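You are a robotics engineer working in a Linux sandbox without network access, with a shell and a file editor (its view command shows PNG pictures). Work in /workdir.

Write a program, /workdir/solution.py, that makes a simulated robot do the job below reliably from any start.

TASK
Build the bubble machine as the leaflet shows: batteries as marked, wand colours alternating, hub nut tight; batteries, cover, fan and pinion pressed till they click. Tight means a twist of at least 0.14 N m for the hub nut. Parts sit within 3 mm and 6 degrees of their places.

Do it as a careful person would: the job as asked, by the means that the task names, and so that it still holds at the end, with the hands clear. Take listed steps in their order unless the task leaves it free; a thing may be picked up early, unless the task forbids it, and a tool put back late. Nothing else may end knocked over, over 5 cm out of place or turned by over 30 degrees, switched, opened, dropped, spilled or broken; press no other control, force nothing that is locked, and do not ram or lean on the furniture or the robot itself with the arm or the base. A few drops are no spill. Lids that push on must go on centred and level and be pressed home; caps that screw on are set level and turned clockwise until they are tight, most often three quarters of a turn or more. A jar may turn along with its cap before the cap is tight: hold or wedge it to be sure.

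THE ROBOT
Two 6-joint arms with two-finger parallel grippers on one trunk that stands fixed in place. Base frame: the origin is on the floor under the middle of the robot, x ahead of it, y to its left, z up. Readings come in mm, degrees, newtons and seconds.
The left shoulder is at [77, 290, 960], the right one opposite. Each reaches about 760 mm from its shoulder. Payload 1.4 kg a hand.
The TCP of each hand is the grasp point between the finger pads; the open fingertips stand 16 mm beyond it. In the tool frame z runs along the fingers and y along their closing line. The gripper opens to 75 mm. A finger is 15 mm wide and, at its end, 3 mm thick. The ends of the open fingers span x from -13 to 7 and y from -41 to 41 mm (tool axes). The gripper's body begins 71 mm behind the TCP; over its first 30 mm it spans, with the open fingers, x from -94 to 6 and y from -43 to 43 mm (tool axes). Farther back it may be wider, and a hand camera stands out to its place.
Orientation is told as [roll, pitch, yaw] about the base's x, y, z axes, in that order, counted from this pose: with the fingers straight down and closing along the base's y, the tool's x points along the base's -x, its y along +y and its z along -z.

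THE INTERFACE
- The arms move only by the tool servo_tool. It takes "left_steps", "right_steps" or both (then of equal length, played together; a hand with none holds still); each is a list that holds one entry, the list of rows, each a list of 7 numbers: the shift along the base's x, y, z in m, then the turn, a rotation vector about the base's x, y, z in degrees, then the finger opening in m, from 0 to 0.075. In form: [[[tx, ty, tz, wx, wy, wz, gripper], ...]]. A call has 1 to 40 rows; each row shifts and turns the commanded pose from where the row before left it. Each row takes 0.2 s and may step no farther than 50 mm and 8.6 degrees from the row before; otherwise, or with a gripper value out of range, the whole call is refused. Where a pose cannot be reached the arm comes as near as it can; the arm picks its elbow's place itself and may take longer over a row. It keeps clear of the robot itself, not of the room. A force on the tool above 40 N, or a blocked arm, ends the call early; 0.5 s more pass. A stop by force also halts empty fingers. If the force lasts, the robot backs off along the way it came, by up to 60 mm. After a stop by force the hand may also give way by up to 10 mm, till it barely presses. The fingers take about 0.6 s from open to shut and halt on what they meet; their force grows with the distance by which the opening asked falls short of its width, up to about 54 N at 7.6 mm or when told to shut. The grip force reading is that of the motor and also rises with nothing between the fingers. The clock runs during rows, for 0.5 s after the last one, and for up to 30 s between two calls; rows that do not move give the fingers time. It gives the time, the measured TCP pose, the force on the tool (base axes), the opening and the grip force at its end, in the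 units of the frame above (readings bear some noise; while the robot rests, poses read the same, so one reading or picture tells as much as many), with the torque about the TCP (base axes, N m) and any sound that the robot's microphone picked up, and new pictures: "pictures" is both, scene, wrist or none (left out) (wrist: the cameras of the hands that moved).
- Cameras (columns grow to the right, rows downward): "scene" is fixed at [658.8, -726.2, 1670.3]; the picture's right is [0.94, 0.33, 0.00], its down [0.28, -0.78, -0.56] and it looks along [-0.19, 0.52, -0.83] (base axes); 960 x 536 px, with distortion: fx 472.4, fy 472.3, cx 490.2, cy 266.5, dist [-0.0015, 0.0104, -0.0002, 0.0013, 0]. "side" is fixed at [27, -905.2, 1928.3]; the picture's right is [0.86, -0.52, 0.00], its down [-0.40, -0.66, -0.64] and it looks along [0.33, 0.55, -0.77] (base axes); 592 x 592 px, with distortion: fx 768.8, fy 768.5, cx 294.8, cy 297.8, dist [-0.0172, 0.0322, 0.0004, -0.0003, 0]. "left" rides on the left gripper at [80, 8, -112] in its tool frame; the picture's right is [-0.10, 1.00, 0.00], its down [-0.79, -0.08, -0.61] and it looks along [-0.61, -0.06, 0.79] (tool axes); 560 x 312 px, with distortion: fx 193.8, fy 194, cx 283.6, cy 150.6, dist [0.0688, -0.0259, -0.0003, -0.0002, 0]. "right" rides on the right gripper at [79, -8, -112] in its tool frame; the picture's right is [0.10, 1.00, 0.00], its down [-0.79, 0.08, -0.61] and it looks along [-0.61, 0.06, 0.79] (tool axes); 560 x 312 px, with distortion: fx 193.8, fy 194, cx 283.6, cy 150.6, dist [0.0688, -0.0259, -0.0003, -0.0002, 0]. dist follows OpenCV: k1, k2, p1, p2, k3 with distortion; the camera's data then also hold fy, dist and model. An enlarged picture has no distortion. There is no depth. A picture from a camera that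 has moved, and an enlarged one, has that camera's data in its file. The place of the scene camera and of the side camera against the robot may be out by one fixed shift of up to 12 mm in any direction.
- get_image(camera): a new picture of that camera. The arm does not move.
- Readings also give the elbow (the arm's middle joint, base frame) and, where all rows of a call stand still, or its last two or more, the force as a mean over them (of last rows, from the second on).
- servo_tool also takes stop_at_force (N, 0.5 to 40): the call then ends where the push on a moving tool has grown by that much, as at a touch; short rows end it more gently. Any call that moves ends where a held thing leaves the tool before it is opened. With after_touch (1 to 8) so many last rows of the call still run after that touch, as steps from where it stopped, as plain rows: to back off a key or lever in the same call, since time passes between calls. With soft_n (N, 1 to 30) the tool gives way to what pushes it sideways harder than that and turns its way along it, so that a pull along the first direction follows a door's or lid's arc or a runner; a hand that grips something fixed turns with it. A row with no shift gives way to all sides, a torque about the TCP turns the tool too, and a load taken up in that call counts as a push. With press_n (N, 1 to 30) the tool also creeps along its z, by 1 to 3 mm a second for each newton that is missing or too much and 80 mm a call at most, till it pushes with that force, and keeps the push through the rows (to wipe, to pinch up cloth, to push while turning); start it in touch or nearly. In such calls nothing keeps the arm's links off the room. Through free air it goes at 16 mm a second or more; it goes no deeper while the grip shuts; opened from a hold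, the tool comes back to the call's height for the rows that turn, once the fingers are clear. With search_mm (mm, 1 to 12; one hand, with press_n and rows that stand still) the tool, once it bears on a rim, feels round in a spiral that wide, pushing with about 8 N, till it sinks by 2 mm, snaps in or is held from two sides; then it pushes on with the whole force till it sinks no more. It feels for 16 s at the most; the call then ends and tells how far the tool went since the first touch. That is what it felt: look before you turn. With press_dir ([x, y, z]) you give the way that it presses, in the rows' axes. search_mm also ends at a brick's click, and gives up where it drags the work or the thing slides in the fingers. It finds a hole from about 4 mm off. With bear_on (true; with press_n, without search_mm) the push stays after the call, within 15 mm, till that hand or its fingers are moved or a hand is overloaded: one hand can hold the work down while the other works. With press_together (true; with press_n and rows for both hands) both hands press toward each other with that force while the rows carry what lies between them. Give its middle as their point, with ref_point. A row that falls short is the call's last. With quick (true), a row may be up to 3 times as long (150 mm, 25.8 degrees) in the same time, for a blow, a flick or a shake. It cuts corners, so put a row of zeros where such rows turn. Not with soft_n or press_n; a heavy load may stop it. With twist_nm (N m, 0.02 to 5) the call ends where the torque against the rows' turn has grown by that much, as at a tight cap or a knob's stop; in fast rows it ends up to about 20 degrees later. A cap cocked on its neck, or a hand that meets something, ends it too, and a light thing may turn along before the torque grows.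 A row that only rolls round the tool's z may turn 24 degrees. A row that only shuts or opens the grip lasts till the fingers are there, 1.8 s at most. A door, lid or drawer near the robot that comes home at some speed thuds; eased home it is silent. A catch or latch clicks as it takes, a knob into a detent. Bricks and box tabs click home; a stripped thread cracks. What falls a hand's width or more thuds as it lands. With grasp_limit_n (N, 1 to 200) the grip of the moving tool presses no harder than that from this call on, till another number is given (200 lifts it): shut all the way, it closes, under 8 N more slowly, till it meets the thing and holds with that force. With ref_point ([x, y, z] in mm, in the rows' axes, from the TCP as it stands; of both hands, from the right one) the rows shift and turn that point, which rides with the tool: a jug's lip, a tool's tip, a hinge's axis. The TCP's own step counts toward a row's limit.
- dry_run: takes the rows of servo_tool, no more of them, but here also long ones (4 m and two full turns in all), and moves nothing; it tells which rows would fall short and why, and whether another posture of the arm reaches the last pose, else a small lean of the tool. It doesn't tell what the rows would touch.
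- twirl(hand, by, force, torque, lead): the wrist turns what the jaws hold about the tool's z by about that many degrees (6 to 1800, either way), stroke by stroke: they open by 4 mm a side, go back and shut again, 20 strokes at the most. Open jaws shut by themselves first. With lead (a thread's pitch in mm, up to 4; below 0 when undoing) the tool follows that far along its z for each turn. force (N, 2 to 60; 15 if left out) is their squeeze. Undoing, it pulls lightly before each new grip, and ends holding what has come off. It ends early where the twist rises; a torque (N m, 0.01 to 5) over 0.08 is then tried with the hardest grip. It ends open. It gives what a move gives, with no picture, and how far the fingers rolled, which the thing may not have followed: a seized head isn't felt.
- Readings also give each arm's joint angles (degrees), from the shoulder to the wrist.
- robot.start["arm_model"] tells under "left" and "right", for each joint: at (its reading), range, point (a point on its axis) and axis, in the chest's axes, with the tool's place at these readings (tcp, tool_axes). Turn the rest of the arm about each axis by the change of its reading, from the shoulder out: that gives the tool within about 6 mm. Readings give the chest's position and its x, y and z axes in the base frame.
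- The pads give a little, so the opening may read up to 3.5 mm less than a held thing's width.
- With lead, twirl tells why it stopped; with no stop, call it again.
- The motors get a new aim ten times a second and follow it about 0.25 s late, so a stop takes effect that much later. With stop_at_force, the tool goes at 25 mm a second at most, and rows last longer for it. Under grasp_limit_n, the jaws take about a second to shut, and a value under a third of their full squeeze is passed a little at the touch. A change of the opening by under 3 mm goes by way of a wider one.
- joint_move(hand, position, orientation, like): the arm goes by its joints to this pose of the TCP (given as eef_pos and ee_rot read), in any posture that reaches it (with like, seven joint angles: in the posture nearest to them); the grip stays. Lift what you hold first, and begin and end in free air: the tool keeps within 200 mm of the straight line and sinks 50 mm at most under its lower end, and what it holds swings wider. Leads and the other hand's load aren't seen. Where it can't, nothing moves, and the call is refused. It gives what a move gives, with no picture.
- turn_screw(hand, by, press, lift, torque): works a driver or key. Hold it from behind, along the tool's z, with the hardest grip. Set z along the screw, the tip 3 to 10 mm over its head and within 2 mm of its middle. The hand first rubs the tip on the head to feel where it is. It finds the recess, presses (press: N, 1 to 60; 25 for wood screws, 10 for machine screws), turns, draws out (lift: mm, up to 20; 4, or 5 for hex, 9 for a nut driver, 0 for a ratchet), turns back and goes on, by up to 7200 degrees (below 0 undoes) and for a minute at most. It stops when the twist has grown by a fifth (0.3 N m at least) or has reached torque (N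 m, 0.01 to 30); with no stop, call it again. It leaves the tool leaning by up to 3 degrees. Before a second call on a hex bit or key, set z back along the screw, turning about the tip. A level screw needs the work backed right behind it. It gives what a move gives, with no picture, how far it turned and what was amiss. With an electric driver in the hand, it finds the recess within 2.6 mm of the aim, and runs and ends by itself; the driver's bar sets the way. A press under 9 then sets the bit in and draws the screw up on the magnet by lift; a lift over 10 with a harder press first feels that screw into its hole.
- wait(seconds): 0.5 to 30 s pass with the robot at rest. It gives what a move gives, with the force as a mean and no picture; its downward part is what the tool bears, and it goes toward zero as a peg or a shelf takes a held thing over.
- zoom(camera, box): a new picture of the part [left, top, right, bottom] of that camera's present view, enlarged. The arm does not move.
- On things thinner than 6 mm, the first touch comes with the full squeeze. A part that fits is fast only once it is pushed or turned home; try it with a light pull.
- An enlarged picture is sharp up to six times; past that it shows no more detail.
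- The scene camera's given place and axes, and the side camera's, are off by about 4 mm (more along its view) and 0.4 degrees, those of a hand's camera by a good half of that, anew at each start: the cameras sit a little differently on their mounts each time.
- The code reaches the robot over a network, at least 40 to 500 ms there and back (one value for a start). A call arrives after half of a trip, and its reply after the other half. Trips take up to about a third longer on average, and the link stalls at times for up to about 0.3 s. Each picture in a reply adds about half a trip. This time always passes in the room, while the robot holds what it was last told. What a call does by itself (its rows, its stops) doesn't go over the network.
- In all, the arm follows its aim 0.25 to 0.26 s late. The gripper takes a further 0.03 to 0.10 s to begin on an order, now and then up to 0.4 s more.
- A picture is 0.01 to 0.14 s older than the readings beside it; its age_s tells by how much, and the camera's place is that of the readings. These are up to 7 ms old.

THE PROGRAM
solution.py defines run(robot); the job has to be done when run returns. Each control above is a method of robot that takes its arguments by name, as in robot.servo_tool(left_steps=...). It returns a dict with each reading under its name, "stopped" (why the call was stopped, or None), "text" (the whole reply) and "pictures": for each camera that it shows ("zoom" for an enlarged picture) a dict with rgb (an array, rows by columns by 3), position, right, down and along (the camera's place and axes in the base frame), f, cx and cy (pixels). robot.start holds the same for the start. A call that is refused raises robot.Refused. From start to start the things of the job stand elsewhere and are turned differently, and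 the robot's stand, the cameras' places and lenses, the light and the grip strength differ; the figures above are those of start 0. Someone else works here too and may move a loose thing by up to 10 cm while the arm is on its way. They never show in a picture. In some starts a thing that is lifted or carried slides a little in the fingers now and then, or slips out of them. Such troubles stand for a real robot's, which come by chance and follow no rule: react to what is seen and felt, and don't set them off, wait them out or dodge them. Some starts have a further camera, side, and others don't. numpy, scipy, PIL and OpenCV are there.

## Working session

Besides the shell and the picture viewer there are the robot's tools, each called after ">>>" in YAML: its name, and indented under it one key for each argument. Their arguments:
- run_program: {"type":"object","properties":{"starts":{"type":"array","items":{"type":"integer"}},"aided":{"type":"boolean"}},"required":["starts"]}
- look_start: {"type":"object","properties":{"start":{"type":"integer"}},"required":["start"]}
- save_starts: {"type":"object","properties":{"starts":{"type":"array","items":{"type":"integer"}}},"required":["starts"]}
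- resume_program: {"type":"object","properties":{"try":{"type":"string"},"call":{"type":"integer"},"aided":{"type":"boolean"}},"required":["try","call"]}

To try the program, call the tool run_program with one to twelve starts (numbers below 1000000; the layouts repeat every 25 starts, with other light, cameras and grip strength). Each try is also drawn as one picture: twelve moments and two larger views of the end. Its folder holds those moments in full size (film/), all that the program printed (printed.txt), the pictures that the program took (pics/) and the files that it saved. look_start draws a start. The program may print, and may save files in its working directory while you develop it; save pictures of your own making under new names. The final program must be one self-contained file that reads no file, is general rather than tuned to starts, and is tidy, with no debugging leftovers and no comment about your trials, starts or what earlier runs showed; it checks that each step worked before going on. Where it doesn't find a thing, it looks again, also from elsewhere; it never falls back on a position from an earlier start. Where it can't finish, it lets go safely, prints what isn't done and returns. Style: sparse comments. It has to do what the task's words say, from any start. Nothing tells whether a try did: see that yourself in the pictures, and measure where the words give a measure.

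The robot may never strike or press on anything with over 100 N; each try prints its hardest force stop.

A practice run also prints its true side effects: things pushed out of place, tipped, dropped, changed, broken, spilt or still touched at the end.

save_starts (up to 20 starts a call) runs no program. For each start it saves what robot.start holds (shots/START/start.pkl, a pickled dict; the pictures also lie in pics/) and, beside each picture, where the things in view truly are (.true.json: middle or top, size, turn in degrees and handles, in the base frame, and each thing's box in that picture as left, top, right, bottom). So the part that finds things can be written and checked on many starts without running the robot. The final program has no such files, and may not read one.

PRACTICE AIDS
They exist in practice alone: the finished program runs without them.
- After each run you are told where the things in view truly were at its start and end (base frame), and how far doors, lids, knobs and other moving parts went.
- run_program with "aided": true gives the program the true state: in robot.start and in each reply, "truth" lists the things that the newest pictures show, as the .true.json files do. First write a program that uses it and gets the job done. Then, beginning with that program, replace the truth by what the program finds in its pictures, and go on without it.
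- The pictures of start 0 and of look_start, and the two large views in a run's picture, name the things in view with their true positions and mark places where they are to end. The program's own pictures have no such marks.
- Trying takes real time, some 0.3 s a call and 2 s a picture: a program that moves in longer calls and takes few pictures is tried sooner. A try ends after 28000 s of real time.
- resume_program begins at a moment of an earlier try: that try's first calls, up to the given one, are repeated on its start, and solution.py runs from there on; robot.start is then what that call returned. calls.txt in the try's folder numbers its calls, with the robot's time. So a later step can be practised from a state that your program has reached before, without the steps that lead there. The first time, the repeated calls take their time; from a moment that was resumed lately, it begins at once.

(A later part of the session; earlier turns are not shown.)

```bash
cd /workdir; cat src/a_geom.py src/b_shape.py src/c_parts.py
```

```text
"""Builds the bubble machine. Lengths are in mm, angles in degrees, poses are 4x4 matrices."""
import collections
import itertools

import cv2
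import numpy as np
from scipy.optimize import linear_sum_assignment
from scipy.spatial.transform import Rotation

TABLE = 740.0
HANDS = ("left", "right")
UP = np.array([0.0, 0.0, 1.0])
norm = np.linalg.norm


# ---------------------------------------------------------------- geometry

def turn(axis, angle):
    a = np.radians(np.asarray(angle, float))
    i, j = (axis + 1) % 3, (axis + 2) % 3
    T = np.zeros(a.shape + (4, 4))
    T[..., axis, axis] = T[..., 3, 3] = 1
    T[..., i, i] = T[..., j, j] = np.cos(a)
    T[..., j, i] = np.sin(a)
    T[..., i, j] = -np.sin(a)
    return T


def rx(angle):
    return turn(0, angle)


def ry(angle):
    return turn(1, angle)


def rz(angle):
    return turn(2, angle)


def shift(x=0.0, y=0.0, z=0.0):
    T = np.eye(4)
    T[:3, 3] = x, y, z
    return T


def inv(T):
    return np.linalg.inv(T)


def pos(T):
    return T[..., :3, 3]


def carry(T, points):
    return np.asarray(points, float) @ T[:3, :3].T + T[:3, 3]


def unit(v):
    return v / np.maximum(norm(v, axis=-1, keepdims=True), 1e-9)


def wrap(angle, period=360.0):
    return (angle + period / 2) % period - period / 2


def heading(v):
    return np.degrees(np.arctan2(v[..., 1], v[..., 0]))


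def yaw_of(T):
    return heading(T[..., :3, 0])


def tilt_of(T):
    return np.degrees(np.arccos(np.clip(T[2, 2], -1, 1)))


def motion(d):
    T = shift(*d[:3])
    T[:3, :3] = Rotation.from_rotvec(d[3:], degrees=True).as_matrix()
    return T


def gap(A, B):
    """The shift and the rotation vector, in base axes, that lead from pose A to pose B."""
    return np.r_[pos(B) - pos(A), Rotation.from_matrix(B[:3, :3] @ A[:3, :3].T).as_rotvec(degrees=True)]


def moved(T, d):
    out = motion(d) @ T
    out[:3, 3] = pos(T) + d[:3]
    return out


def upright(T):
    return shift(*pos(T)) @ rz(yaw_of(T))


# ---------------------------------------------------------------- the arms' kinematics

DOWN = np.diag([-1.0, 1.0, -1.0, 1.0])
SHOULDER = {"left": np.array([60.0, 300.0, 960.0]), "right": np.array([60.0, -300.0, 960.0])}
UPPER, FORE, KINK = 264.0, np.hypot(245, 60), np.degrees(np.arctan2(60, 245))
WRIST = np.array([-44.0, 0.0, -166.3])
LOWEST = np.array([-100, -60, KINK + 3, -87, -87, -117])
HIGHEST = np.array([100, 116, 165, 87, 87, 117])


def forward(hand, q):
    return (shift(*SHOULDER[hand]) @ rz(q[0]) @ shift(20) @ ry(q[1]) @ shift(z=UPPER) @ ry(q[2] - 90)
            @ shift(245, 0, 60) @ ry(q[3] - 90) @ shift(z=-74) @ rx(q[4]) @ rz(q[5]) @ DOWN @ shift(*-WRIST))


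def joints(hand, T):
    """Joint angles for one tool pose or an array of them; out of reach the elbow reads under KINK."""
    w = pos(T) + T[..., :3, :3] @ WRIST - SHOULDER[hand]
    swing = heading(w)
    M = rz(-swing) @ T @ DOWN
    pitch = np.arctan2(M[..., 0, 2], M[..., 2, 2])
    x = np.hypot(w[..., 0], w[..., 1]) - 20 + 74 * np.sin(pitch)
    z = w[..., 2] + 74 * np.cos(pitch)
    d = np.hypot(x, z)
    bend = np.arccos(np.clip((d * d - UPPER ** 2 - FORE ** 2) / (2 * UPPER * FORE), -1, 1))
    raised = np.arccos(np.clip((d * d + UPPER ** 2 - FORE ** 2) / (2 * UPPER * d), -1, 1))
    shoulder = np.degrees(np.arctan2(x, z) - raised)
    elbow = np.degrees(bend) + KINK - np.maximum(d - UPPER - FORE, 0)
    return np.stack([swing, shoulder, elbow, np.degrees(pitch) + 180 - shoulder - elbow,
                     -np.degrees(np.arcsin(np.clip(M[..., 1, 2], -1, 1))),
                     np.degrees(np.arctan2(M[..., 1, 0], M[..., 1, 1]))], -1)


def slack(q):
    """How many degrees the tightest joint is from its end."""
    return np.minimum(q - LOWEST, HIGHEST - q).min(-1)


def tool(point, yaw, lean=0.0, roll=0.0):
    """A tool pose whose fingers lean from straight down toward the heading yaw."""
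    return shift(*point) @ rz(yaw) @ ry(-np.asarray(lean)) @ rx(roll) @ DOWN




PAD = np.array([0.5, 0.0, 10.0])
TIP = np.array([[7.0, 0.0, 16.0], [-4.3, 0.0, 16.0]])


def finger_section(z):
    """The front edge's x and the thickness of a finger at this z of the tool."""
    return (np.interp(z, (-52, -36.8, 2, 16), (-94, -50, -16.9, -4.3)),
            np.interp(z, (-65, -36, -18, -11.6, 16), (28, 17.2, 9.6, 7, 2.6)))


def hand_cloud():
    """Points on the shut hand, each with the side toward which it opens."""
    rows = []
    for z in 16 - 87 * np.linspace(0, 1, 20) ** 1.5:
        front, thick = finger_section(z)
        step = min(2.3 + (16 - z) / 8, 7)
        section = list(itertools.product(np.linspace(front, 7, int((7 - front) / step) + 2), (0, thick)))
        section += [(7, y) for y in np.arange(step, thick, step)]
        rows += [(x, side * y, z, side) for x, y in section for side in (-1, 1)]
    for low, high in (((-94, -48, -101), (6, 48, -71)), ((75, -20, -134), (99, 20, -108)),
                      ((-16, -12, -127), (75, 12, -117)), ((-12, -30, -250), (-10, 30, -101))):
        grid = itertools.product(*(np.linspace(a, b, (b - a) // 8 + 2) for a, b in zip(low, high)))
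        rows += [(x, y, z, 0) for x, y, z in grid if x == high[0] or abs(y) == high[1] or z == high[2]]
    return np.array(rows)


HAND = hand_cloud()
HAND_MARGIN = np.clip(1 + norm(HAND[:, :3] - PAD, axis=1) / 25, 0, 4)


def hand_points(opening):
    return HAND[:, :3] + np.outer(HAND[:, 3], (0, opening / 2, 0))
# ---------------------------------------------------------------- shapes

class Shape:
    """Upright tubes and boxes that hide and collide, with the edges that a picture shows of them."""

    def __init__(self, pitch=1.37):
        self.pitch = pitch
        self.tubes = np.zeros((0, 6))
        self.boxes = np.zeros((0, 2, 3))
        self.creases = np.zeros((0, 6))
        self.rounds = np.zeros((0, 10))

    def _along(self, a, b):
        a, b = np.array(a, float), np.array(b, float)
        n = max(1, int(norm(b - a) / self.pitch + 0.5))
        return np.c_[a + np.outer((np.arange(n) + 0.5) / n, b - a), np.tile(unit(b - a), (n, 1))]

    def line(self, *corners):
        for a, b in zip(corners, corners[1:]):
            self.creases = np.vstack([self.creases, self._along(a, b)])
        return self

    def circle(self, r, z, x=0.0, y=0.0):
        n = int(2 * np.pi * r / self.pitch + 0.5)
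        a = np.arange(n) * 2 * np.pi / n
        rows = np.c_[x + r * np.cos(a), y + r * np.sin(a), np.full(n, z), -np.sin(a), np.cos(a), np.zeros(n)]
        self.creases = np.vstack([self.creases, rows])
        return self

    def rod(self, a, b, r, facing=(0, 0, 0)):
        """The outline of a round bar or, with facing, of a rounded edge."""
        rows = self._along(a, b)
        self.rounds = np.vstack([self.rounds, np.c_[rows, np.tile([r, *facing], (len(rows), 1))]])
        return self

    def solid(self, r, z0, z1, x=0.0, y=0.0, bore=0.0):
        self.tubes = np.vstack([self.tubes, [x, y, r, bore, z0, z1]])
        return self

    def tube(self, r, z0, z1, x=0.0, y=0.0, bore=0.0):
        self.solid(r, z0, z1, x, y, bore).rod((x, y, z0), (x, y, z1), r)
        for radius, z in itertools.product((r, bore) if bore else (r,), (z0, z1)):
            self.circle(radius, z, x, y)
        return self

    def box(self, low, high, rounded=0.0):
        ends = np.array([low, high], float)
        inward = np.array([[1.0], [-1.0]])
        self.boxes = np.concatenate([self.boxes, [ends + 0.3 * rounded * inward]])
        ends = ends + rounded * inward
        for k, i, j in itertools.product(range(3), (0, 1), (0, 1)):
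            corner = np.roll([0, i, j], k)
            a = ends[corner, range(3)]
            b = np.where(np.arange(3) == k, ends[1], a)
            if rounded:
                self.rod(a, b, rounded, np.roll([0, 2 * i - 1, 2 * j - 1], k))
            else:
                self.line(a, b)
        return self

    def edges(self, eye):
        centre, along, r, facing = np.split(self.rounds, [3, 6, 7], 1)
        sight = eye - centre
        sight -= along * (sight * along).sum(1, keepdims=True)
        near = np.minimum(r / np.maximum(norm(sight, axis=1, keepdims=True), 1e-6), 1)
        rows = [self.creases]
        for side in (1, -1):
            out = unit(sight) * near + side * np.cross(along, unit(sight)) * np.sqrt(1 - near ** 2)
            shown = ~facing.any(1) | ((out * facing).sum(1) >= 1)
            rows.append(np.c_[centre + r * out, along][shown])
        rows = np.vstack(rows)
        return rows[:, :3], rows[:, 3:]

    def hides(self, points, eye, grow=-0.12):
        ray = eye - points
        ray[np.abs(ray) < 1e-6] = 1e-6
        hidden = np.zeros(len(points), bool)
        for low, high in self.boxes:
            a, b = (low - grow - points) / ray, (high + grow - points) / ray
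            hidden |= np.maximum(np.minimum(a, b).max(1), 0) < np.minimum(np.maximum(a, b).min(1), 1)
        flat = (ray[:, :2] ** 2).sum(1)
        for x, y, r, bore, z0, z1 in self.tubes:
            offset = points[:, :2] - (x, y)
            middle = -(offset * ray[:, :2]).sum(1) / flat
            miss = (offset ** 2).sum(1) - middle ** 2 * flat
            half = np.sqrt(np.maximum((r + grow) ** 2 - miss, 0) / flat)
            hollow = np.sqrt(np.maximum(max(bore - grow, 0) ** 2 * (bore > 0) - miss, 0) / flat)
            a, b = (z0 - grow - points[:, 2]) / ray[:, 2], (z1 + grow - points[:, 2]) / ray[:, 2]
            enter = np.maximum(np.maximum(np.minimum(a, b), middle - half), 0)
            leave = np.minimum(np.minimum(np.maximum(a, b), middle + half), 1)
            hidden |= (enter < leave) & ((enter < middle - hollow) | (leave > middle + hollow))
        return hidden

    def distance(self, points):
        best = np.full(points.shape[:-1], 1e3)
        for low, high in self.boxes:
            d = np.maximum(low - points, points - high)
            best = np.minimum(best, norm(np.maximum(d, 0), axis=-1) + np.minimum(d.max(-1), 0))
        for x, y, r, bore, z0, z1 in self.tubes:
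            out = np.hypot(points[..., 0] - x, points[..., 1] - y)
            a = np.maximum(out - r, bore - out) if bore else out - r
            b = np.maximum(z0 - points[..., 2], points[..., 2] - z1)
            best = np.minimum(best, np.hypot(np.maximum(a, 0), np.maximum(b, 0)) + np.minimum(np.maximum(a, b), 0))
        return best


# ---------------------------------------------------------------- the kit

DECK = 19.0


def base_shape():
    s = Shape().box((-62, -102, -16), (76, 168, 0), 4.0)
    s.tube(27.5, 0, 6, 0, 62, 24.5).tube(30, 0, 6, 0, -62, 27.1).tube(15.5, 0, 9, 0, -62, 12.5)
    s.tube(17.5, 0, 9, 49.45, 25.2, 14.5)
    s.tube(10, 0, 26).tube(4, 26, 82.5).tube(7, 0, 26, 43).tube(3, 26, 45.2, 43)
    for side in (-1, 1):
        s.box((-23, 126.75 + side * 27.55, 0), (23, 129.25 + side * 27.55, 15.3))
        s.box((side * 13 - 3.1, 101.7, 0), (side * 13 + 3.1, 154.3, 0.6))
        for x, y in itertools.product((side * 4, side * 22), (109, 147)):
            s.box((x - 1.2, y - 1.9, 0), (x + 1.2, y + 1.9, 8.6))
    for y, across, along in ((149.4, 1.05, 5.5), (106.7, 1.05, 5.5), (106.7, 5.5, 1.05)):
        s.line(*[(-37 + i * across, y + j * along, 0) for i, j in ((-1, -1), (1, -1), (1, 1), (-1, 1), (-1, -1))])
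    return s


def motor_shape(r, height):
    s = Shape(0.8).tube(r, 0.9, 4).tube(r, 4, 23).solid(r - 1, 0, 24).circle(r - 1, 24)
    return s.tube(3.9, 24, 26).tube(1.9, 26, height - 0.1)


def gear_shapes(teeth, hub, height, bore):
    pitch = teeth / 2
    detail = Shape(0.5).solid(pitch - 0.7, 0, 6).tube(hub, 6, height, bore=bore)
    tooth = [(pitch - 1.2, -1.03), (pitch + 0.85, -0.62), (pitch + 0.85, 0.62), (pitch - 1.2, 1.03)]
    for k in range(teeth):
        detail.line(*carry(rz(k * 360 / teeth), [(x, y, 6) for x, y in tooth]))
    return Shape().tube(pitch + 0.2, 0, 6).tube(hub, 6, height, bore=bore), detail


def duct_shape():
    s = Shape().tube(26.5, 1.2, 49.2).solid(25.5, 0, 50).circle(26, 50).circle(23.3, 50)
    for r in (6, 12, 18):
        s.circle(r - 0.9, 50).circle(r + 0.9, 50)
    return s


def wand_shapes():
    shapes = [Shape(0.8).box((-6, -6, 1), (6, 6, 16)).box((6, -2.5, 1), (26.4, 2.5, 15)).solid(15, 1, 3.5, 41, 0, 12)
              .circle(12, 1, 41).circle(12, 3.5, 41) for _ in range(2)]
    return shapes[0].circle(15.3, 3.5, 41), shapes[1]


def hub_shape():
    s = Shape().tube(38.5, 0, 10)
    half = [(37.8, 3.2), (27.6, 3.2), (27.6, 6.7), (14.5, 6.7)]
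    for k in range(6):
        s.line(*carry(rz(60 * k), [(x, y, 10) for x, y in half] + [(x, -y, 10) for x, y in half[::-1]]))
        s.line(*carry(rz(60 * k), [(4.4, -2.55, 10), (4.4, 2.55, 10)]))
    return s


def finger_shape():
    s = Shape(0.6)
    corners = [(7, 17.17, -36), (7, 9.58, -18), (7, 6.97, -11.65), (6.5, 2.55, 15), (6, 0.1, 16), (-4.3, 0, 16),
               (-16.9, 0, 2), (-50, 1.95, -36.8)]
    for side in (-1, 1):
        s.line(*[(x, side * (37.5 + y), z) for x, y, z in corners])
    return s


Grip = collections.namedtuple("Grip", "tool width room cost firm")


def grips(width, heights, x=0.0, across=0.0, leans=(-35, 60), room=5.0, cost=0.0, firm=True):
    """Tool poses on an upright part, with the fingertips down to these heights; the first is the best."""
    found = []
    leans = [*range(leans[0], 45, 5), *np.arange(45, leans[1] + 1, 2.5)]
    for height, yaw, lean in itertools.product(heights, (across, across + 180), leans):
        T = tool((x, 0, 0), yaw, lean) @ shift(*-PAD)
        T = shift(z=height - carry(T, TIP)[:, 2].min()) @ T
        found.append(Grip(T, width, room, cost + 0.25 * abs(height - heights[0]), firm))
    return found


class Kind:
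    """A sort of part. It looks the same after a turn of period degrees about its z (0: after any turn).

    Shapes are the outline from afar and from near; entry is how far above its seat it can first touch;
    touches are points on its top by which a fingertip can drag it.
    """

    def __init__(self, name, shapes, colours, holds=(), entry=0.0, period=0, rests=(np.eye(4),), clicks=False, teeth=0,
                 touches=()):
        self.shape, self.detail = shapes if isinstance(shapes, tuple) else (shapes, shapes)
        self.name, self.colours, self.entry, self.period = name, colours, entry, period
        self.rests, self.clicks, self.teeth, self.touches = rests, clicks, teeth, touches
        self.grips = [grip._replace(tool=inv(rests[0]) @ grip.tool) for grip in holds]
        self.turns = rz(np.arange(0, 360, period or 10))
        self.points = self.shape.edges(np.array([300.0, 200.0, 100.0]))[0][::3]
        self.middle = (self.points.min(0) + self.points.max(0)) / 2
        self.radius = norm(self.points - self.middle, axis=1).max()

    def nearest(self, T, other):
        """Of the poses that look like T, the one turned most like other."""
        M = inv(T) @ other
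        angle = np.degrees(np.arctan2(M[1, 0] - M[0, 1], M[0, 0] + M[1, 1]))
        return T @ rz(angle - wrap(angle, self.period) if self.period else angle)

    def yaws(self, rest, step):
        """The headings in which a part that rests so looks different."""
        return np.arange(0, 360 if abs(rest[2, 2]) < 0.99 else max(self.period, 1), step)


def lying(r):
    return shift(z=r) @ ry(90)


FINGERS = finger_shape()
WAND_GRIPS = grips(5, (6.5, 8.5), 17) + grips(12, (7.5, 9), cost=0.5) + grips(32.4, (7.5, 9), 10.2, 90, cost=1.5)
SHAFT_GRIPS = grips(4, (27.5,), cost=2, firm=False)
WAND_TOUCHES = [(0, 0, 16), (41, 0, 1)]
BASE = Kind("base", base_shape(), ["plain"], period=360, rests=[shift(z=DECK)])
BATTERY = Kind("battery", Shape(0.8).tube(7.1, -24.2, 24.2).circle(7.1, 9.6).tube(2.3, 24.7, 25.8),
               ["navy", "copper", "orange"], grips(14, (2.5, 3.5)), 15, rests=[lying(7)], clicks=True)
COVER = Kind("cover", Shape().box((-32.35, -26.6, -1.4), (32.35, 26.6, 22.3), 1.9), ["purple"],
             grips(54, (9,)) + grips(65, (9,), across=90, cost=0.5), 16, 180, clicks=True,
             touches=[(0, 0, 22), (20, 0, 22), (0, 15, 22), (20, 15, 22), (20, -15, 22)])
GEAR_MOTOR = Kind("gear motor", motor_shape(14, 36), ["plain"], grips(28, (11.5, 14, 17)) + SHAFT_GRIPS, 9,
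                  touches=[(9, 0, 24)])
FAN_MOTOR = Kind("fan motor", motor_shape(12, 34), ["plain"], grips(24, (11.5, 14, 17)) + SHAFT_GRIPS, 9,
                 touches=[(8, 0, 24)])
PINION = Kind("pinion", gear_shapes(18, 6.5, 16, 0), ["plain"], grips(13, (8, 10)), 10, clicks=True, teeth=18,
              touches=[(0, 0, 16)])
FAN = Kind("fan", Shape().tube(22, 0.3, 12, bore=20.1).solid(20, 0, 10).circle(5, 14), ["red"], grips(44, (3, 5)), 8,
           clicks=True, touches=[(0, 0, 14), (17, 0, 12)])
CUP = Kind("wick holder", Shape().tube(24, 1.3, 30, bore=21.3).solid(22, 0, 3).tube(13.65, 3, 14.8, bore=11.55),
           ["teal"], grips(48, (14, 20)), 6)
DUCT = Kind("fan duct", duct_shape(), ["blue"], grips(53, (30, 38)), 38)
LARGE_GEAR = Kind("large gear", gear_shapes(52, 11, 26, 4.3), ["orange", "copper"], grips(22, (11, 15)), 58, teeth=52,
                  touches=[(18, 0, 6)])
SMALL_GEAR = Kind("small gear", gear_shapes(34, 8, 18, 3.15), ["green"], grips(16, (8.5, 11)), 20, teeth=34,
                  touches=[(0, 0, 18)])
WICK = Kind("foam wick", Shape(0.8).tube(11, 1.5, 44.5).solid(9.5, 0, 46).circle(9.5, 46), ["plain"],
            grips(22, (31, 35)), 12)
HUB = Kind("wand hub", hub_shape(), ["purple"], grips(29, (6,), across=90, leans=(20, 55), room=4), 32, 60,
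           touches=[(0, 0, 10), (0, 24, 10), (0, 30, 10)])
PINK = Kind("pink wand", wand_shapes(), ["pink"], WAND_GRIPS, 7, 360, touches=WAND_TOUCHES)
YELLOW = Kind("yellow wand", wand_shapes(), ["yellow"], WAND_GRIPS, 7, 360, touches=WAND_TOUCHES)
NUT = Kind("hub nut", Shape().tube(25, 0, 2.4).solid(14.4, 2, 17).circle(13.5, 18.5), ["green"], grips(30, (6.5, 8.5)), 3.5,
           touches=[(0, 0, 18.5), (6, 0, 18.5)])
KINDS = [BATTERY, COVER, GEAR_MOTOR, FAN_MOTOR, PINION, FAN, CUP, DUCT, LARGE_GEAR, SMALL_GEAR, WICK, HUB, PINK,
         YELLOW, NUT]

# The leaflet's order: each part, what it goes on and its pose on that.
STEPS = [*[(BATTERY, BASE, shift(x, 128.7, 8.9) @ rz(-90) @ ry(90)) for x in (13, -13)],
         (COVER, BASE, shift(0, 128) @ rz(90)), (GEAR_MOTOR, BASE, shift(49.45, 25.2)), (FAN_MOTOR, BASE, shift(0, -62)),
         (PINION, GEAR_MOTOR, shift(z=26)), (FAN, FAN_MOTOR, shift(z=26)), (CUP, BASE, shift(0, 62)),
         (DUCT, BASE, shift(0, -62)), (LARGE_GEAR, BASE, shift(z=26)), (SMALL_GEAR, BASE, shift(43, 0, 26)),
         (WICK, CUP, shift(z=3)), (HUB, BASE, shift(z=52) @ rz(90)),
         *[((PINK, YELLOW)[k % 2], HUB, rz(60 * k) @ shift(21, 0, 2.8)) for k in (5, 4, 0, 3, 1, 2)],
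         (NUT, BASE, shift(z=79.3))]
THREAD_LENGTH = 7.8
TIGHT = 0.14
```

```bash
cd /workdir; cat src/d_vision.py src/e_find.py
```

```text
# ---------------------------------------------------------------- pictures

class View:
    """A picture with its camera's pose T, whose height is in doubt by some mm; blind marks the robot's pixels."""

    def __init__(self, picture):
        self.rgb = np.ascontiguousarray(picture["rgb"])
        self.size = np.array(self.rgb.shape[1::-1])
        self.f = np.array([picture["f"], picture.get("fy", picture["f"])], float)
        self.c = np.array([picture["cx"], picture["cy"]], float) - 0.5
        self.dist = np.array(picture.get("dist", np.zeros(5)), float)
        self.T = shift(*picture["position"])
        axes = np.array([picture["right"], picture["down"], picture["along"]], float).T
        self.T[:3, :3] = Rotation.from_matrix(axes).as_matrix()
        self.blind = np.zeros(self.rgb.shape[:2], np.uint8)
        self.doubt = 0.0
        self._tensor = None

    def project(self, points):
        local = carry(inv(self.T), points)
        depth = np.maximum(local[..., 2], 1.0)
        x, y = local[..., 0] / depth, local[..., 1] / depth
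        k1, k2, p1, p2, _ = self.dist
        r2 = np.minimum(x * x + y * y, 3.0)
        gain = 1 + k1 * r2 + k2 * r2 * r2
        return np.stack([x * gain + 2 * p1 * x * y + p2 * (r2 + 2 * x * x),
                         y * gain + 2 * p2 * x * y + p1 * (r2 + 2 * y * y)], -1) * self.f + self.c

    def on_plane(self, pixels, z):
        K = np.array([[self.f[0], 0, self.c[0]], [0, self.f[1], self.c[1]], [0, 0, 1]])
        flat = cv2.undistortPoints(np.array(pixels, float).reshape(-1, 1, 2), K, self.dist)[:, 0]
        rays = np.c_[flat, np.ones(len(flat))] @ self.T[:3, :3].T
        return pos(self.T) + rays * ((z - self.T[2, 3]) / np.minimum(rays[:, 2], -1e-3))[:, None]

    def scale(self, points):
        """Pixels per mm at these points."""
        return self.f[0] / np.maximum((points - pos(self.T)) @ self.T[:3, 2], 20.0)

    def shows(self, pixels, border=3):
        inside = ((pixels >= border) & (pixels <= self.size - 1 - border)).all(-1)
        at = np.clip(pixels + 0.5, 0, self.size - 1).astype(int)
        return inside & (self.blind[at[..., 1], at[..., 0]] == 0)

    def cover(self, corners):
        cv2.fillConvexPoly(self.blind, cv2.convexHull(np.round(self.project(corners)).astype(np.int32)), 1)

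    def box(self, points, border):
        """The part of the picture to enlarge so as to show these points with a border in mm."""
        pixels = np.clip(self.project(points), 0, self.size)
        low, high = pixels.min(0), pixels.max(0)
        share = ((high - low + 2 * border * self.scale(points).mean()) / self.size).max()
        size = self.size * np.clip(share, 1 / 6, 0.95)
        corner = np.clip((low + high - size) / 2, 0, self.size - size)
        return [int(n) for n in np.round(np.r_[corner, corner + size])]

    def tensor(self):
        """Products of the colour gradients, in units of the picture's grain."""
        if self._tensor is None:
            mix = np.float32([[0.3, 0.5, 0.2], [0.9, -0.9, 0], [-0.35, -0.35, 0.7]])
            image = cv2.transform(np.sqrt(cv2.GaussianBlur(self.rgb.astype(np.float32), (0, 0), 0.9) + 25), mix)
            gx, gy = cv2.Scharr(image, -1, 1, 0, scale=1 / 32), cv2.Scharr(image, -1, 0, 1, scale=1 / 32)
            tensor = np.dstack([(gx * gx).sum(2), (gx * gy).sum(2), (gy * gy).sum(2)])
            self._tensor = tensor / np.float32(np.percentile((tensor[..., 0] + tensor[..., 2])[::3, ::3], 40) + 4e-4)
        return self._tensor


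def response(tensor, nx, ny):
    """How clearly, from 0 to 1, an edge runs across the normal (nx, ny), and its raw strength."""
    across = tensor[..., 0] * nx * nx + 2 * tensor[..., 1] * nx * ny + tensor[..., 2] * ny * ny
    along = tensor[..., 0] + tensor[..., 2] - across
    return across / (across + 8 * along + 9), np.sqrt(np.maximum(across, 0))


def outline(view, bodies, blockers=(), spacing=2.5, clip=True):
    """Points and tangents of the edges of bodies, pairs of a shape and its pose, that the view shows."""
    eye = pos(view.T)
    points, tangents = [], []
    for shape, T in bodies:
        p, t = shape.edges(carry(inv(T), eye))
        p, t = carry(T, p), t @ T[:3, :3].T
        pixels = view.project(p)
        length = np.minimum(norm(view.project(p + t * shape.pitch) - pixels, axis=1) / spacing, 1)
        keep = (np.diff(np.floor(np.cumsum(length)), prepend=0) > 0) & ((p - eye) @ view.T[:3, 2] > 25)
        if clip:
            keep &= view.shows(pixels)
        points.append(p[keep])
        tangents.append(t[keep])
    points, tangents = np.vstack(points), np.vstack(tangents)
    for group, grow in ((bodies, -0.12), (blockers, 1.0)):
        for shape, T in group:
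            back = inv(T)
            keep = ~shape.hides(carry(back, points), carry(back, eye), grow)
            points, tangents = points[keep], tangents[keep]
    return points, tangents


def trace(view, points, tangents):
    pixels = view.project(points)
    along = unit(view.project(points + 0.2 * tangents) - pixels)
    return pixels, np.c_[-along[:, 1], along[:, 0]]


def nearest_edges(tensor, pixels, normals, width):
    """For each pixel, the offset along its normal to the likeliest edge and how clear that edge is."""
    reach = int(np.clip(2.2 * width.max() + 1.5, 3, 30))
    steps = np.arange(-reach, reach + 1)
    at = (pixels[:, None] + steps[:, None] * normals[:, None]).astype(np.float32)
    along = (normals[:, None, ::-1] * [1, -1]).astype(np.float32)
    profile = sum(cv2.remap(tensor, at + k * along, None, cv2.INTER_LINEAR) for k in (-1, 0, 1)) / 3
    clear, strength = response(profile, normals[:, :1], normals[:, 1:])
    before, here, after = strength[:, :-2], strength[:, 1:-1], strength[:, 2:]
    offset = steps[1:-1] + np.clip(0.5 * (after - before) / np.maximum(2 * here - before - after, 1e-6), -0.5, 0.5)
    clear = clear[:, 1:-1] * (here >= before) * (here > after)
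    best = (clear * here ** 0.25 * np.exp(-0.5 * (offset / width[:, None]) ** 2)).argmax(1)
    rows = np.arange(len(pixels))
    return offset[rows, best], clear[rows, best]


class Fit:
    """Moves rigid bodies onto the edges in pictures; sigma tells how freely, in the axes of frame."""

    def __init__(self, views, bodies, frame, sigma, blockers=(), tensors=None):
        self.views, self.bodies, self.frame, self.blockers = views, bodies, frame, blockers
        self.tensors = tensors or [view.tensor() for view in views]
        self.prior = np.diag(1 / np.maximum(np.array(sigma, float), 1e-3) ** 2)
        self.d = np.zeros(6)
        self.information = self.prior
        self.score, self.count = 0.0, 0

    def change(self, d=None):
        return self.frame @ motion(self.d if d is None else d) @ inv(self.frame)

    def placed(self, d=None):
        change = self.change(d)
        return [(shape, change @ T) for shape, T in self.bodies]

    def _slopes(self, view, points, pixels, normals):
        axes = self.frame[:3, :3].T
        pull = np.stack([((view.project(points + 0.05 * e) - pixels) * normals).sum(1) for e in np.eye(3)], 1) / 0.05
        lever = points - carry(self.frame, self.d[:3])
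        return np.c_[pull @ axes.T, np.radians(np.cross(lever, pull) @ axes.T)]

    def _solve(self, slopes, offsets, weights):
        self.information = self.prior + slopes.T @ (slopes * weights[:, None])
        self.d = self.d + np.linalg.solve(self.information, slopes.T @ (offsets * weights) - self.prior @ self.d)

    def refine(self, widths=(2.0, 1.3, 0.8, 0.5, 0.35)):
        """Widths, in mm, narrow the band in which edges are looked for."""
        for width in widths:
            back = inv(self.change())
            outlines = [outline(view, self.placed(), self.blockers) for view in self.views]
            for _ in range(2):
                step, rows = self.change() @ back, []
                for view, tensor, (points, tangents) in zip(self.views, self.tensors, outlines):
                    if len(points) < 4:
                        continue
                    points = carry(step, points)
                    pixels, normals = trace(view, points, tangents @ step[:3, :3].T)
                    scale = view.scale(points)
                    band = np.hypot(width * scale, 0.7)
                    offsets, clear = nearest_edges(tensor, pixels, normals, band)
                    match = clear * np.exp(-0.5 * (offsets / band) ** 2)
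                    weights = match / (6 * (0.3 ** 2 + (0.15 * scale) ** 2))
                    rows.append(np.c_[self._slopes(view, points, pixels, normals), offsets, weights, match])
                if not rows:
                    self.score, self.count = 0.0, 0
                    return self
                rows = np.vstack(rows)
                self._solve(rows[:, :6], rows[:, 6], rows[:, 7])
                self.score, self.count = rows[:, 8].sum() / (len(rows) + 8), len(rows)
        return self

    def search(self, radius, starts=(np.zeros(6),), keep=3, cell=1.0, widths=(1.3, 0.8, 0.5, 0.35)):
        """Slides each start over radius pixels of the first view, on cells of that many pixels."""
        view = self.views[0]
        traces = []
        for d in starts:
            points, tangents = outline(view, self.placed(d), self.blockers, spacing=2.5 * cell, clip=False)
            pixels, normals = trace(view, points, tangents)
            near = ((pixels > -0.3 * radius) & (pixels < view.size + 0.3 * radius)).all(1)
            thin = np.flatnonzero(near)[::1 + near.sum() // 350]
            if len(thin) > 8:
                traces.append((np.array(d, float), points[thin], pixels[thin], normals[thin]))
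        if not traces:
            return self
        reach = int(radius / cell) + 1
        everywhere = np.vstack([t[2] for t in traces])
        corner = everywhere.min(0) - (reach + 2) * cell
        size = ((everywhere.max(0) - corner) / cell).astype(int) + reach + 4
        tensor = cv2.GaussianBlur(self.tensors[0] * (view.blind == 0)[..., None], (0, 0), 0.5 * cell)
        tensor = cv2.warpAffine(tensor, np.c_[np.eye(2) * cell, corner], tuple(int(n) for n in size),
                                flags=cv2.INTER_LINEAR | cv2.WARP_INVERSE_MAP)
        maps = [response(tensor, float(np.cos(a)), float(np.sin(a)))[0] for a in np.arange(12) * np.pi / 12]
        peaks = []
        for d, points, pixels, normals in traces:
            total = np.zeros((2 * reach + 1,) * 2, np.float32)
            bins = np.round(heading(normals) / 15).astype(int) % 12
            for k, (u, v) in zip(bins, np.round((pixels - corner) / cell).astype(int)):
                total += maps[k][v - reach:v + reach + 1, u - reach:u + reach + 1]
            for _ in range(keep):
                _, top, _, at = cv2.minMaxLoc(total)
                peaks.append((top / len(bins), d, points, pixels + (np.array(at) - reach) * cell, normals))
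                cv2.circle(total, at, 3, 0, -1)
        results = []
        for _, d, points, goal, normals in sorted(peaks, key=lambda peak: -peak[0])[:keep]:
            self.d = d
            home = carry(inv(self.change()), points)
            for _ in range(3):
                points = carry(self.change(), home)
                pixels = view.project(points)
                self._solve(self._slopes(view, points, pixels, normals), ((goal - pixels) * normals).sum(1),
                            np.full(len(points), 4 / (cell ** 2 * len(points))))
            self.refine(widths)
            unlikely = 0.002 * self.d @ self.prior @ self.d
            results.append((self.score - unlikely, self.score, self.count, self.d, self.information))
        _, self.score, self.count, self.d, self.information = max(results, key=lambda result: result[0])
        return self




# ---------------------------------------------------------------- finding parts

# Blueness and greenness, as logarithms of ratios of the colour channels.
COLOURS = {"table": (0.15, 0.17), "plain": (0.05, -0.01), "yellow": (-1.05, 0.4), "orange": (-1.2, 0.02),
           "copper": (-0.7, 0.11), "red": (-1.0, -0.38), "pink": (-0.25, -0.35), "purple": (0.42, -0.4),
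           "navy": (0.9, -0.14), "blue": (1.1, 0.08), "teal": (1.0, 0.46), "green": (0.27, 0.52)}


def colour_shares(rgb):
    """For each named colour, how likely each pixel is to show it."""
    r, g, b = cv2.split(np.log(cv2.GaussianBlur(rgb.astype(np.float32), (0, 0), 0.7) + 12))
    blueness, greenness = b - r, g - (r + b) / 2
    shares = {}
    for name, centre in COLOURS.items():
        spread = np.diag([0.15, 0.04]) ** 2 + (name != "table") * 0.07 * np.outer(centre, centre)
        (uu, uv), (_, vv) = inv(spread).tolist()
        u, v = blueness - centre[0], greenness - centre[1]
        miss = uu * u * u + 2 * uv * u * v + vv * v * v
        shares[name] = (1 + miss / 10) ** -6 / float(np.sqrt(np.linalg.det(spread)))
    total = sum(shares.values())
    return {name: share / total for name, share in shares.items()}


class Thing:
    def __init__(self, kind, T, score=1.0):
        self.kind, self.T, self.score = kind, T, score
        self.parent = None

    @property
    def body(self):
        return self.kind.shape, self.T

    @property
    def middle(self):
        return carry(self.T, self.kind.middle)


def silhouette(view, thing, grow=0.0):
    """The pixels, as indices into the picture, that a thing covers."""
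    box = view.project(carry(thing.T, thing.kind.points))
    pad = (grow + 6) * view.scale(thing.middle) + 2
    low = np.clip(box.min(0) - pad, 0, view.size).astype(int)
    high = np.clip(box.max(0) + pad, 0, view.size).astype(int)
    mask = np.zeros(view.blind.shape, bool)
    if (high > low).all():
        rows, columns = np.mgrid[low[1]:high[1], low[0]:high[0]]
        back = inv(thing.T)
        behind = carry(back, view.on_plane(np.c_[columns.ravel(), rows.ravel()], TABLE - 30))
        mask[rows, columns] = thing.kind.shape.hides(behind, carry(back, pos(view.T)), grow).reshape(rows.shape)
    return mask


def in_view(view, thing, others):
    """The share of a thing that a view shows."""
    points, eye = carry(thing.T, thing.kind.points[::3]), pos(view.T)
    seen = view.shows(view.project(points)) & ((points - eye) @ view.T[:3, 2] > 25)
    for other in others:
        if other is not thing and seen.any():
            seen &= ~other.kind.shape.hides(carry(inv(other.T), points), carry(inv(other.T), eye))
    return seen.mean()


def likeness(view, shares, free, thing):
    """How well a thing's silhouette is filled with its colours and set off from what lies round it."""
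    blur = 1 / view.scale(thing.middle)
    inside = silhouette(view, thing) & free
    around = silhouette(view, thing, 5 + 2 * blur) & ~silhouette(view, thing, 2 + blur) & free
    if inside.sum() < 12 or around.sum() < 12:
        return 0.0
    filled = sum(shares[name][inside] for name in thing.kind.colours).mean()
    spilt = sum(shares[name][around] for name in {"plain", *thing.kind.colours}).mean()
    return float(np.sqrt(filled) * (1 - spilt) ** 2)


def right_way_round(view, thing):
    """Turns a battery so that its plus end is the less blue one."""
    if thing.kind is BATTERY:
        ends = view.project(carry(thing.T, [(0, 0, 17), (0, 0, -17)]))
        plus, minus = (np.log(cv2.getRectSubPix(view.rgb, (7, 7), tuple(end)).mean((0, 1)) + 12) for end in ends)
        if plus[2] - plus[0] > minus[2] - minus[0]:
            thing.T = moved(thing.T, np.array([0, 0, 0, 0, 0, 180]))
    return thing


def spot(view, kinds, known=(), near=None, toppled=False):
    """The things of these kinds that lie on the table in a view; near is a point and a distance from it."""
    shares = colour_shares(view.rgb)
    free = view.blind == 0
    for thing in known:
        free &= ~silhouette(view, thing, 3.0)
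    found = []
    for kind in kinds:
        mask = ((sum(shares[name] for name in kind.colours) > 0.4) & free).astype(np.uint8)
        _, _, stats, centres = cv2.connectedComponentsWithStats(cv2.morphologyEx(mask, cv2.MORPH_CLOSE, np.ones((3, 3))))
        for area, centre in zip(stats[1:, 4], centres[1:]):
            for rest in kind.rests if toppled else kind.rests[:1]:
                middle = carry(rest, kind.middle)
                at = view.on_plane(centre, TABLE + middle[2])[0]
                size = kind.radius * view.scale(at)
                within = norm(at[:2] - near[0][:2]) < near[1] if near else 120 < at[0] < 900 and abs(at[1]) < 850
                if not within or not max(0.2 * size ** 2, 12) < area < 5 * size ** 2:
                    continue
                yaws = kind.yaws(rest, 12)
                sigma = [25, 25, view.doubt, 0.3, 0.3, 1e3 if len(yaws) > 1 else 0]
                cell = max(1.0, size / 22)
                fit = Fit([view], [(kind.shape, shift(*(at - middle)) @ rest)], shift(*at), sigma,
                          [thing.body for thing in known])
                fit.search(0.6 * size, [np.r_[np.zeros(5), yaw] for yaw in yaws], min(len(yaws), 2), cell,
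                           (0.06 * kind.radius, 1.2, 0.6))
                thing = right_way_round(view, Thing(kind, fit.placed()[0][1]))
                thing.score = fit.score * likeness(view, shares, free, thing) * in_view(view, thing, ()) ** 3
                found.append(thing)
    return distinct(thing for thing in found if thing.score > 0.1)


def distinct(things):
    kept = []
    for thing in sorted(things, key=lambda thing: -thing.score):
        if all(norm((thing.middle - other.middle)[:2]) > 0.5 * (thing.kind.radius + other.kind.radius) for other in kept):
            kept.append(thing)
    return kept
```

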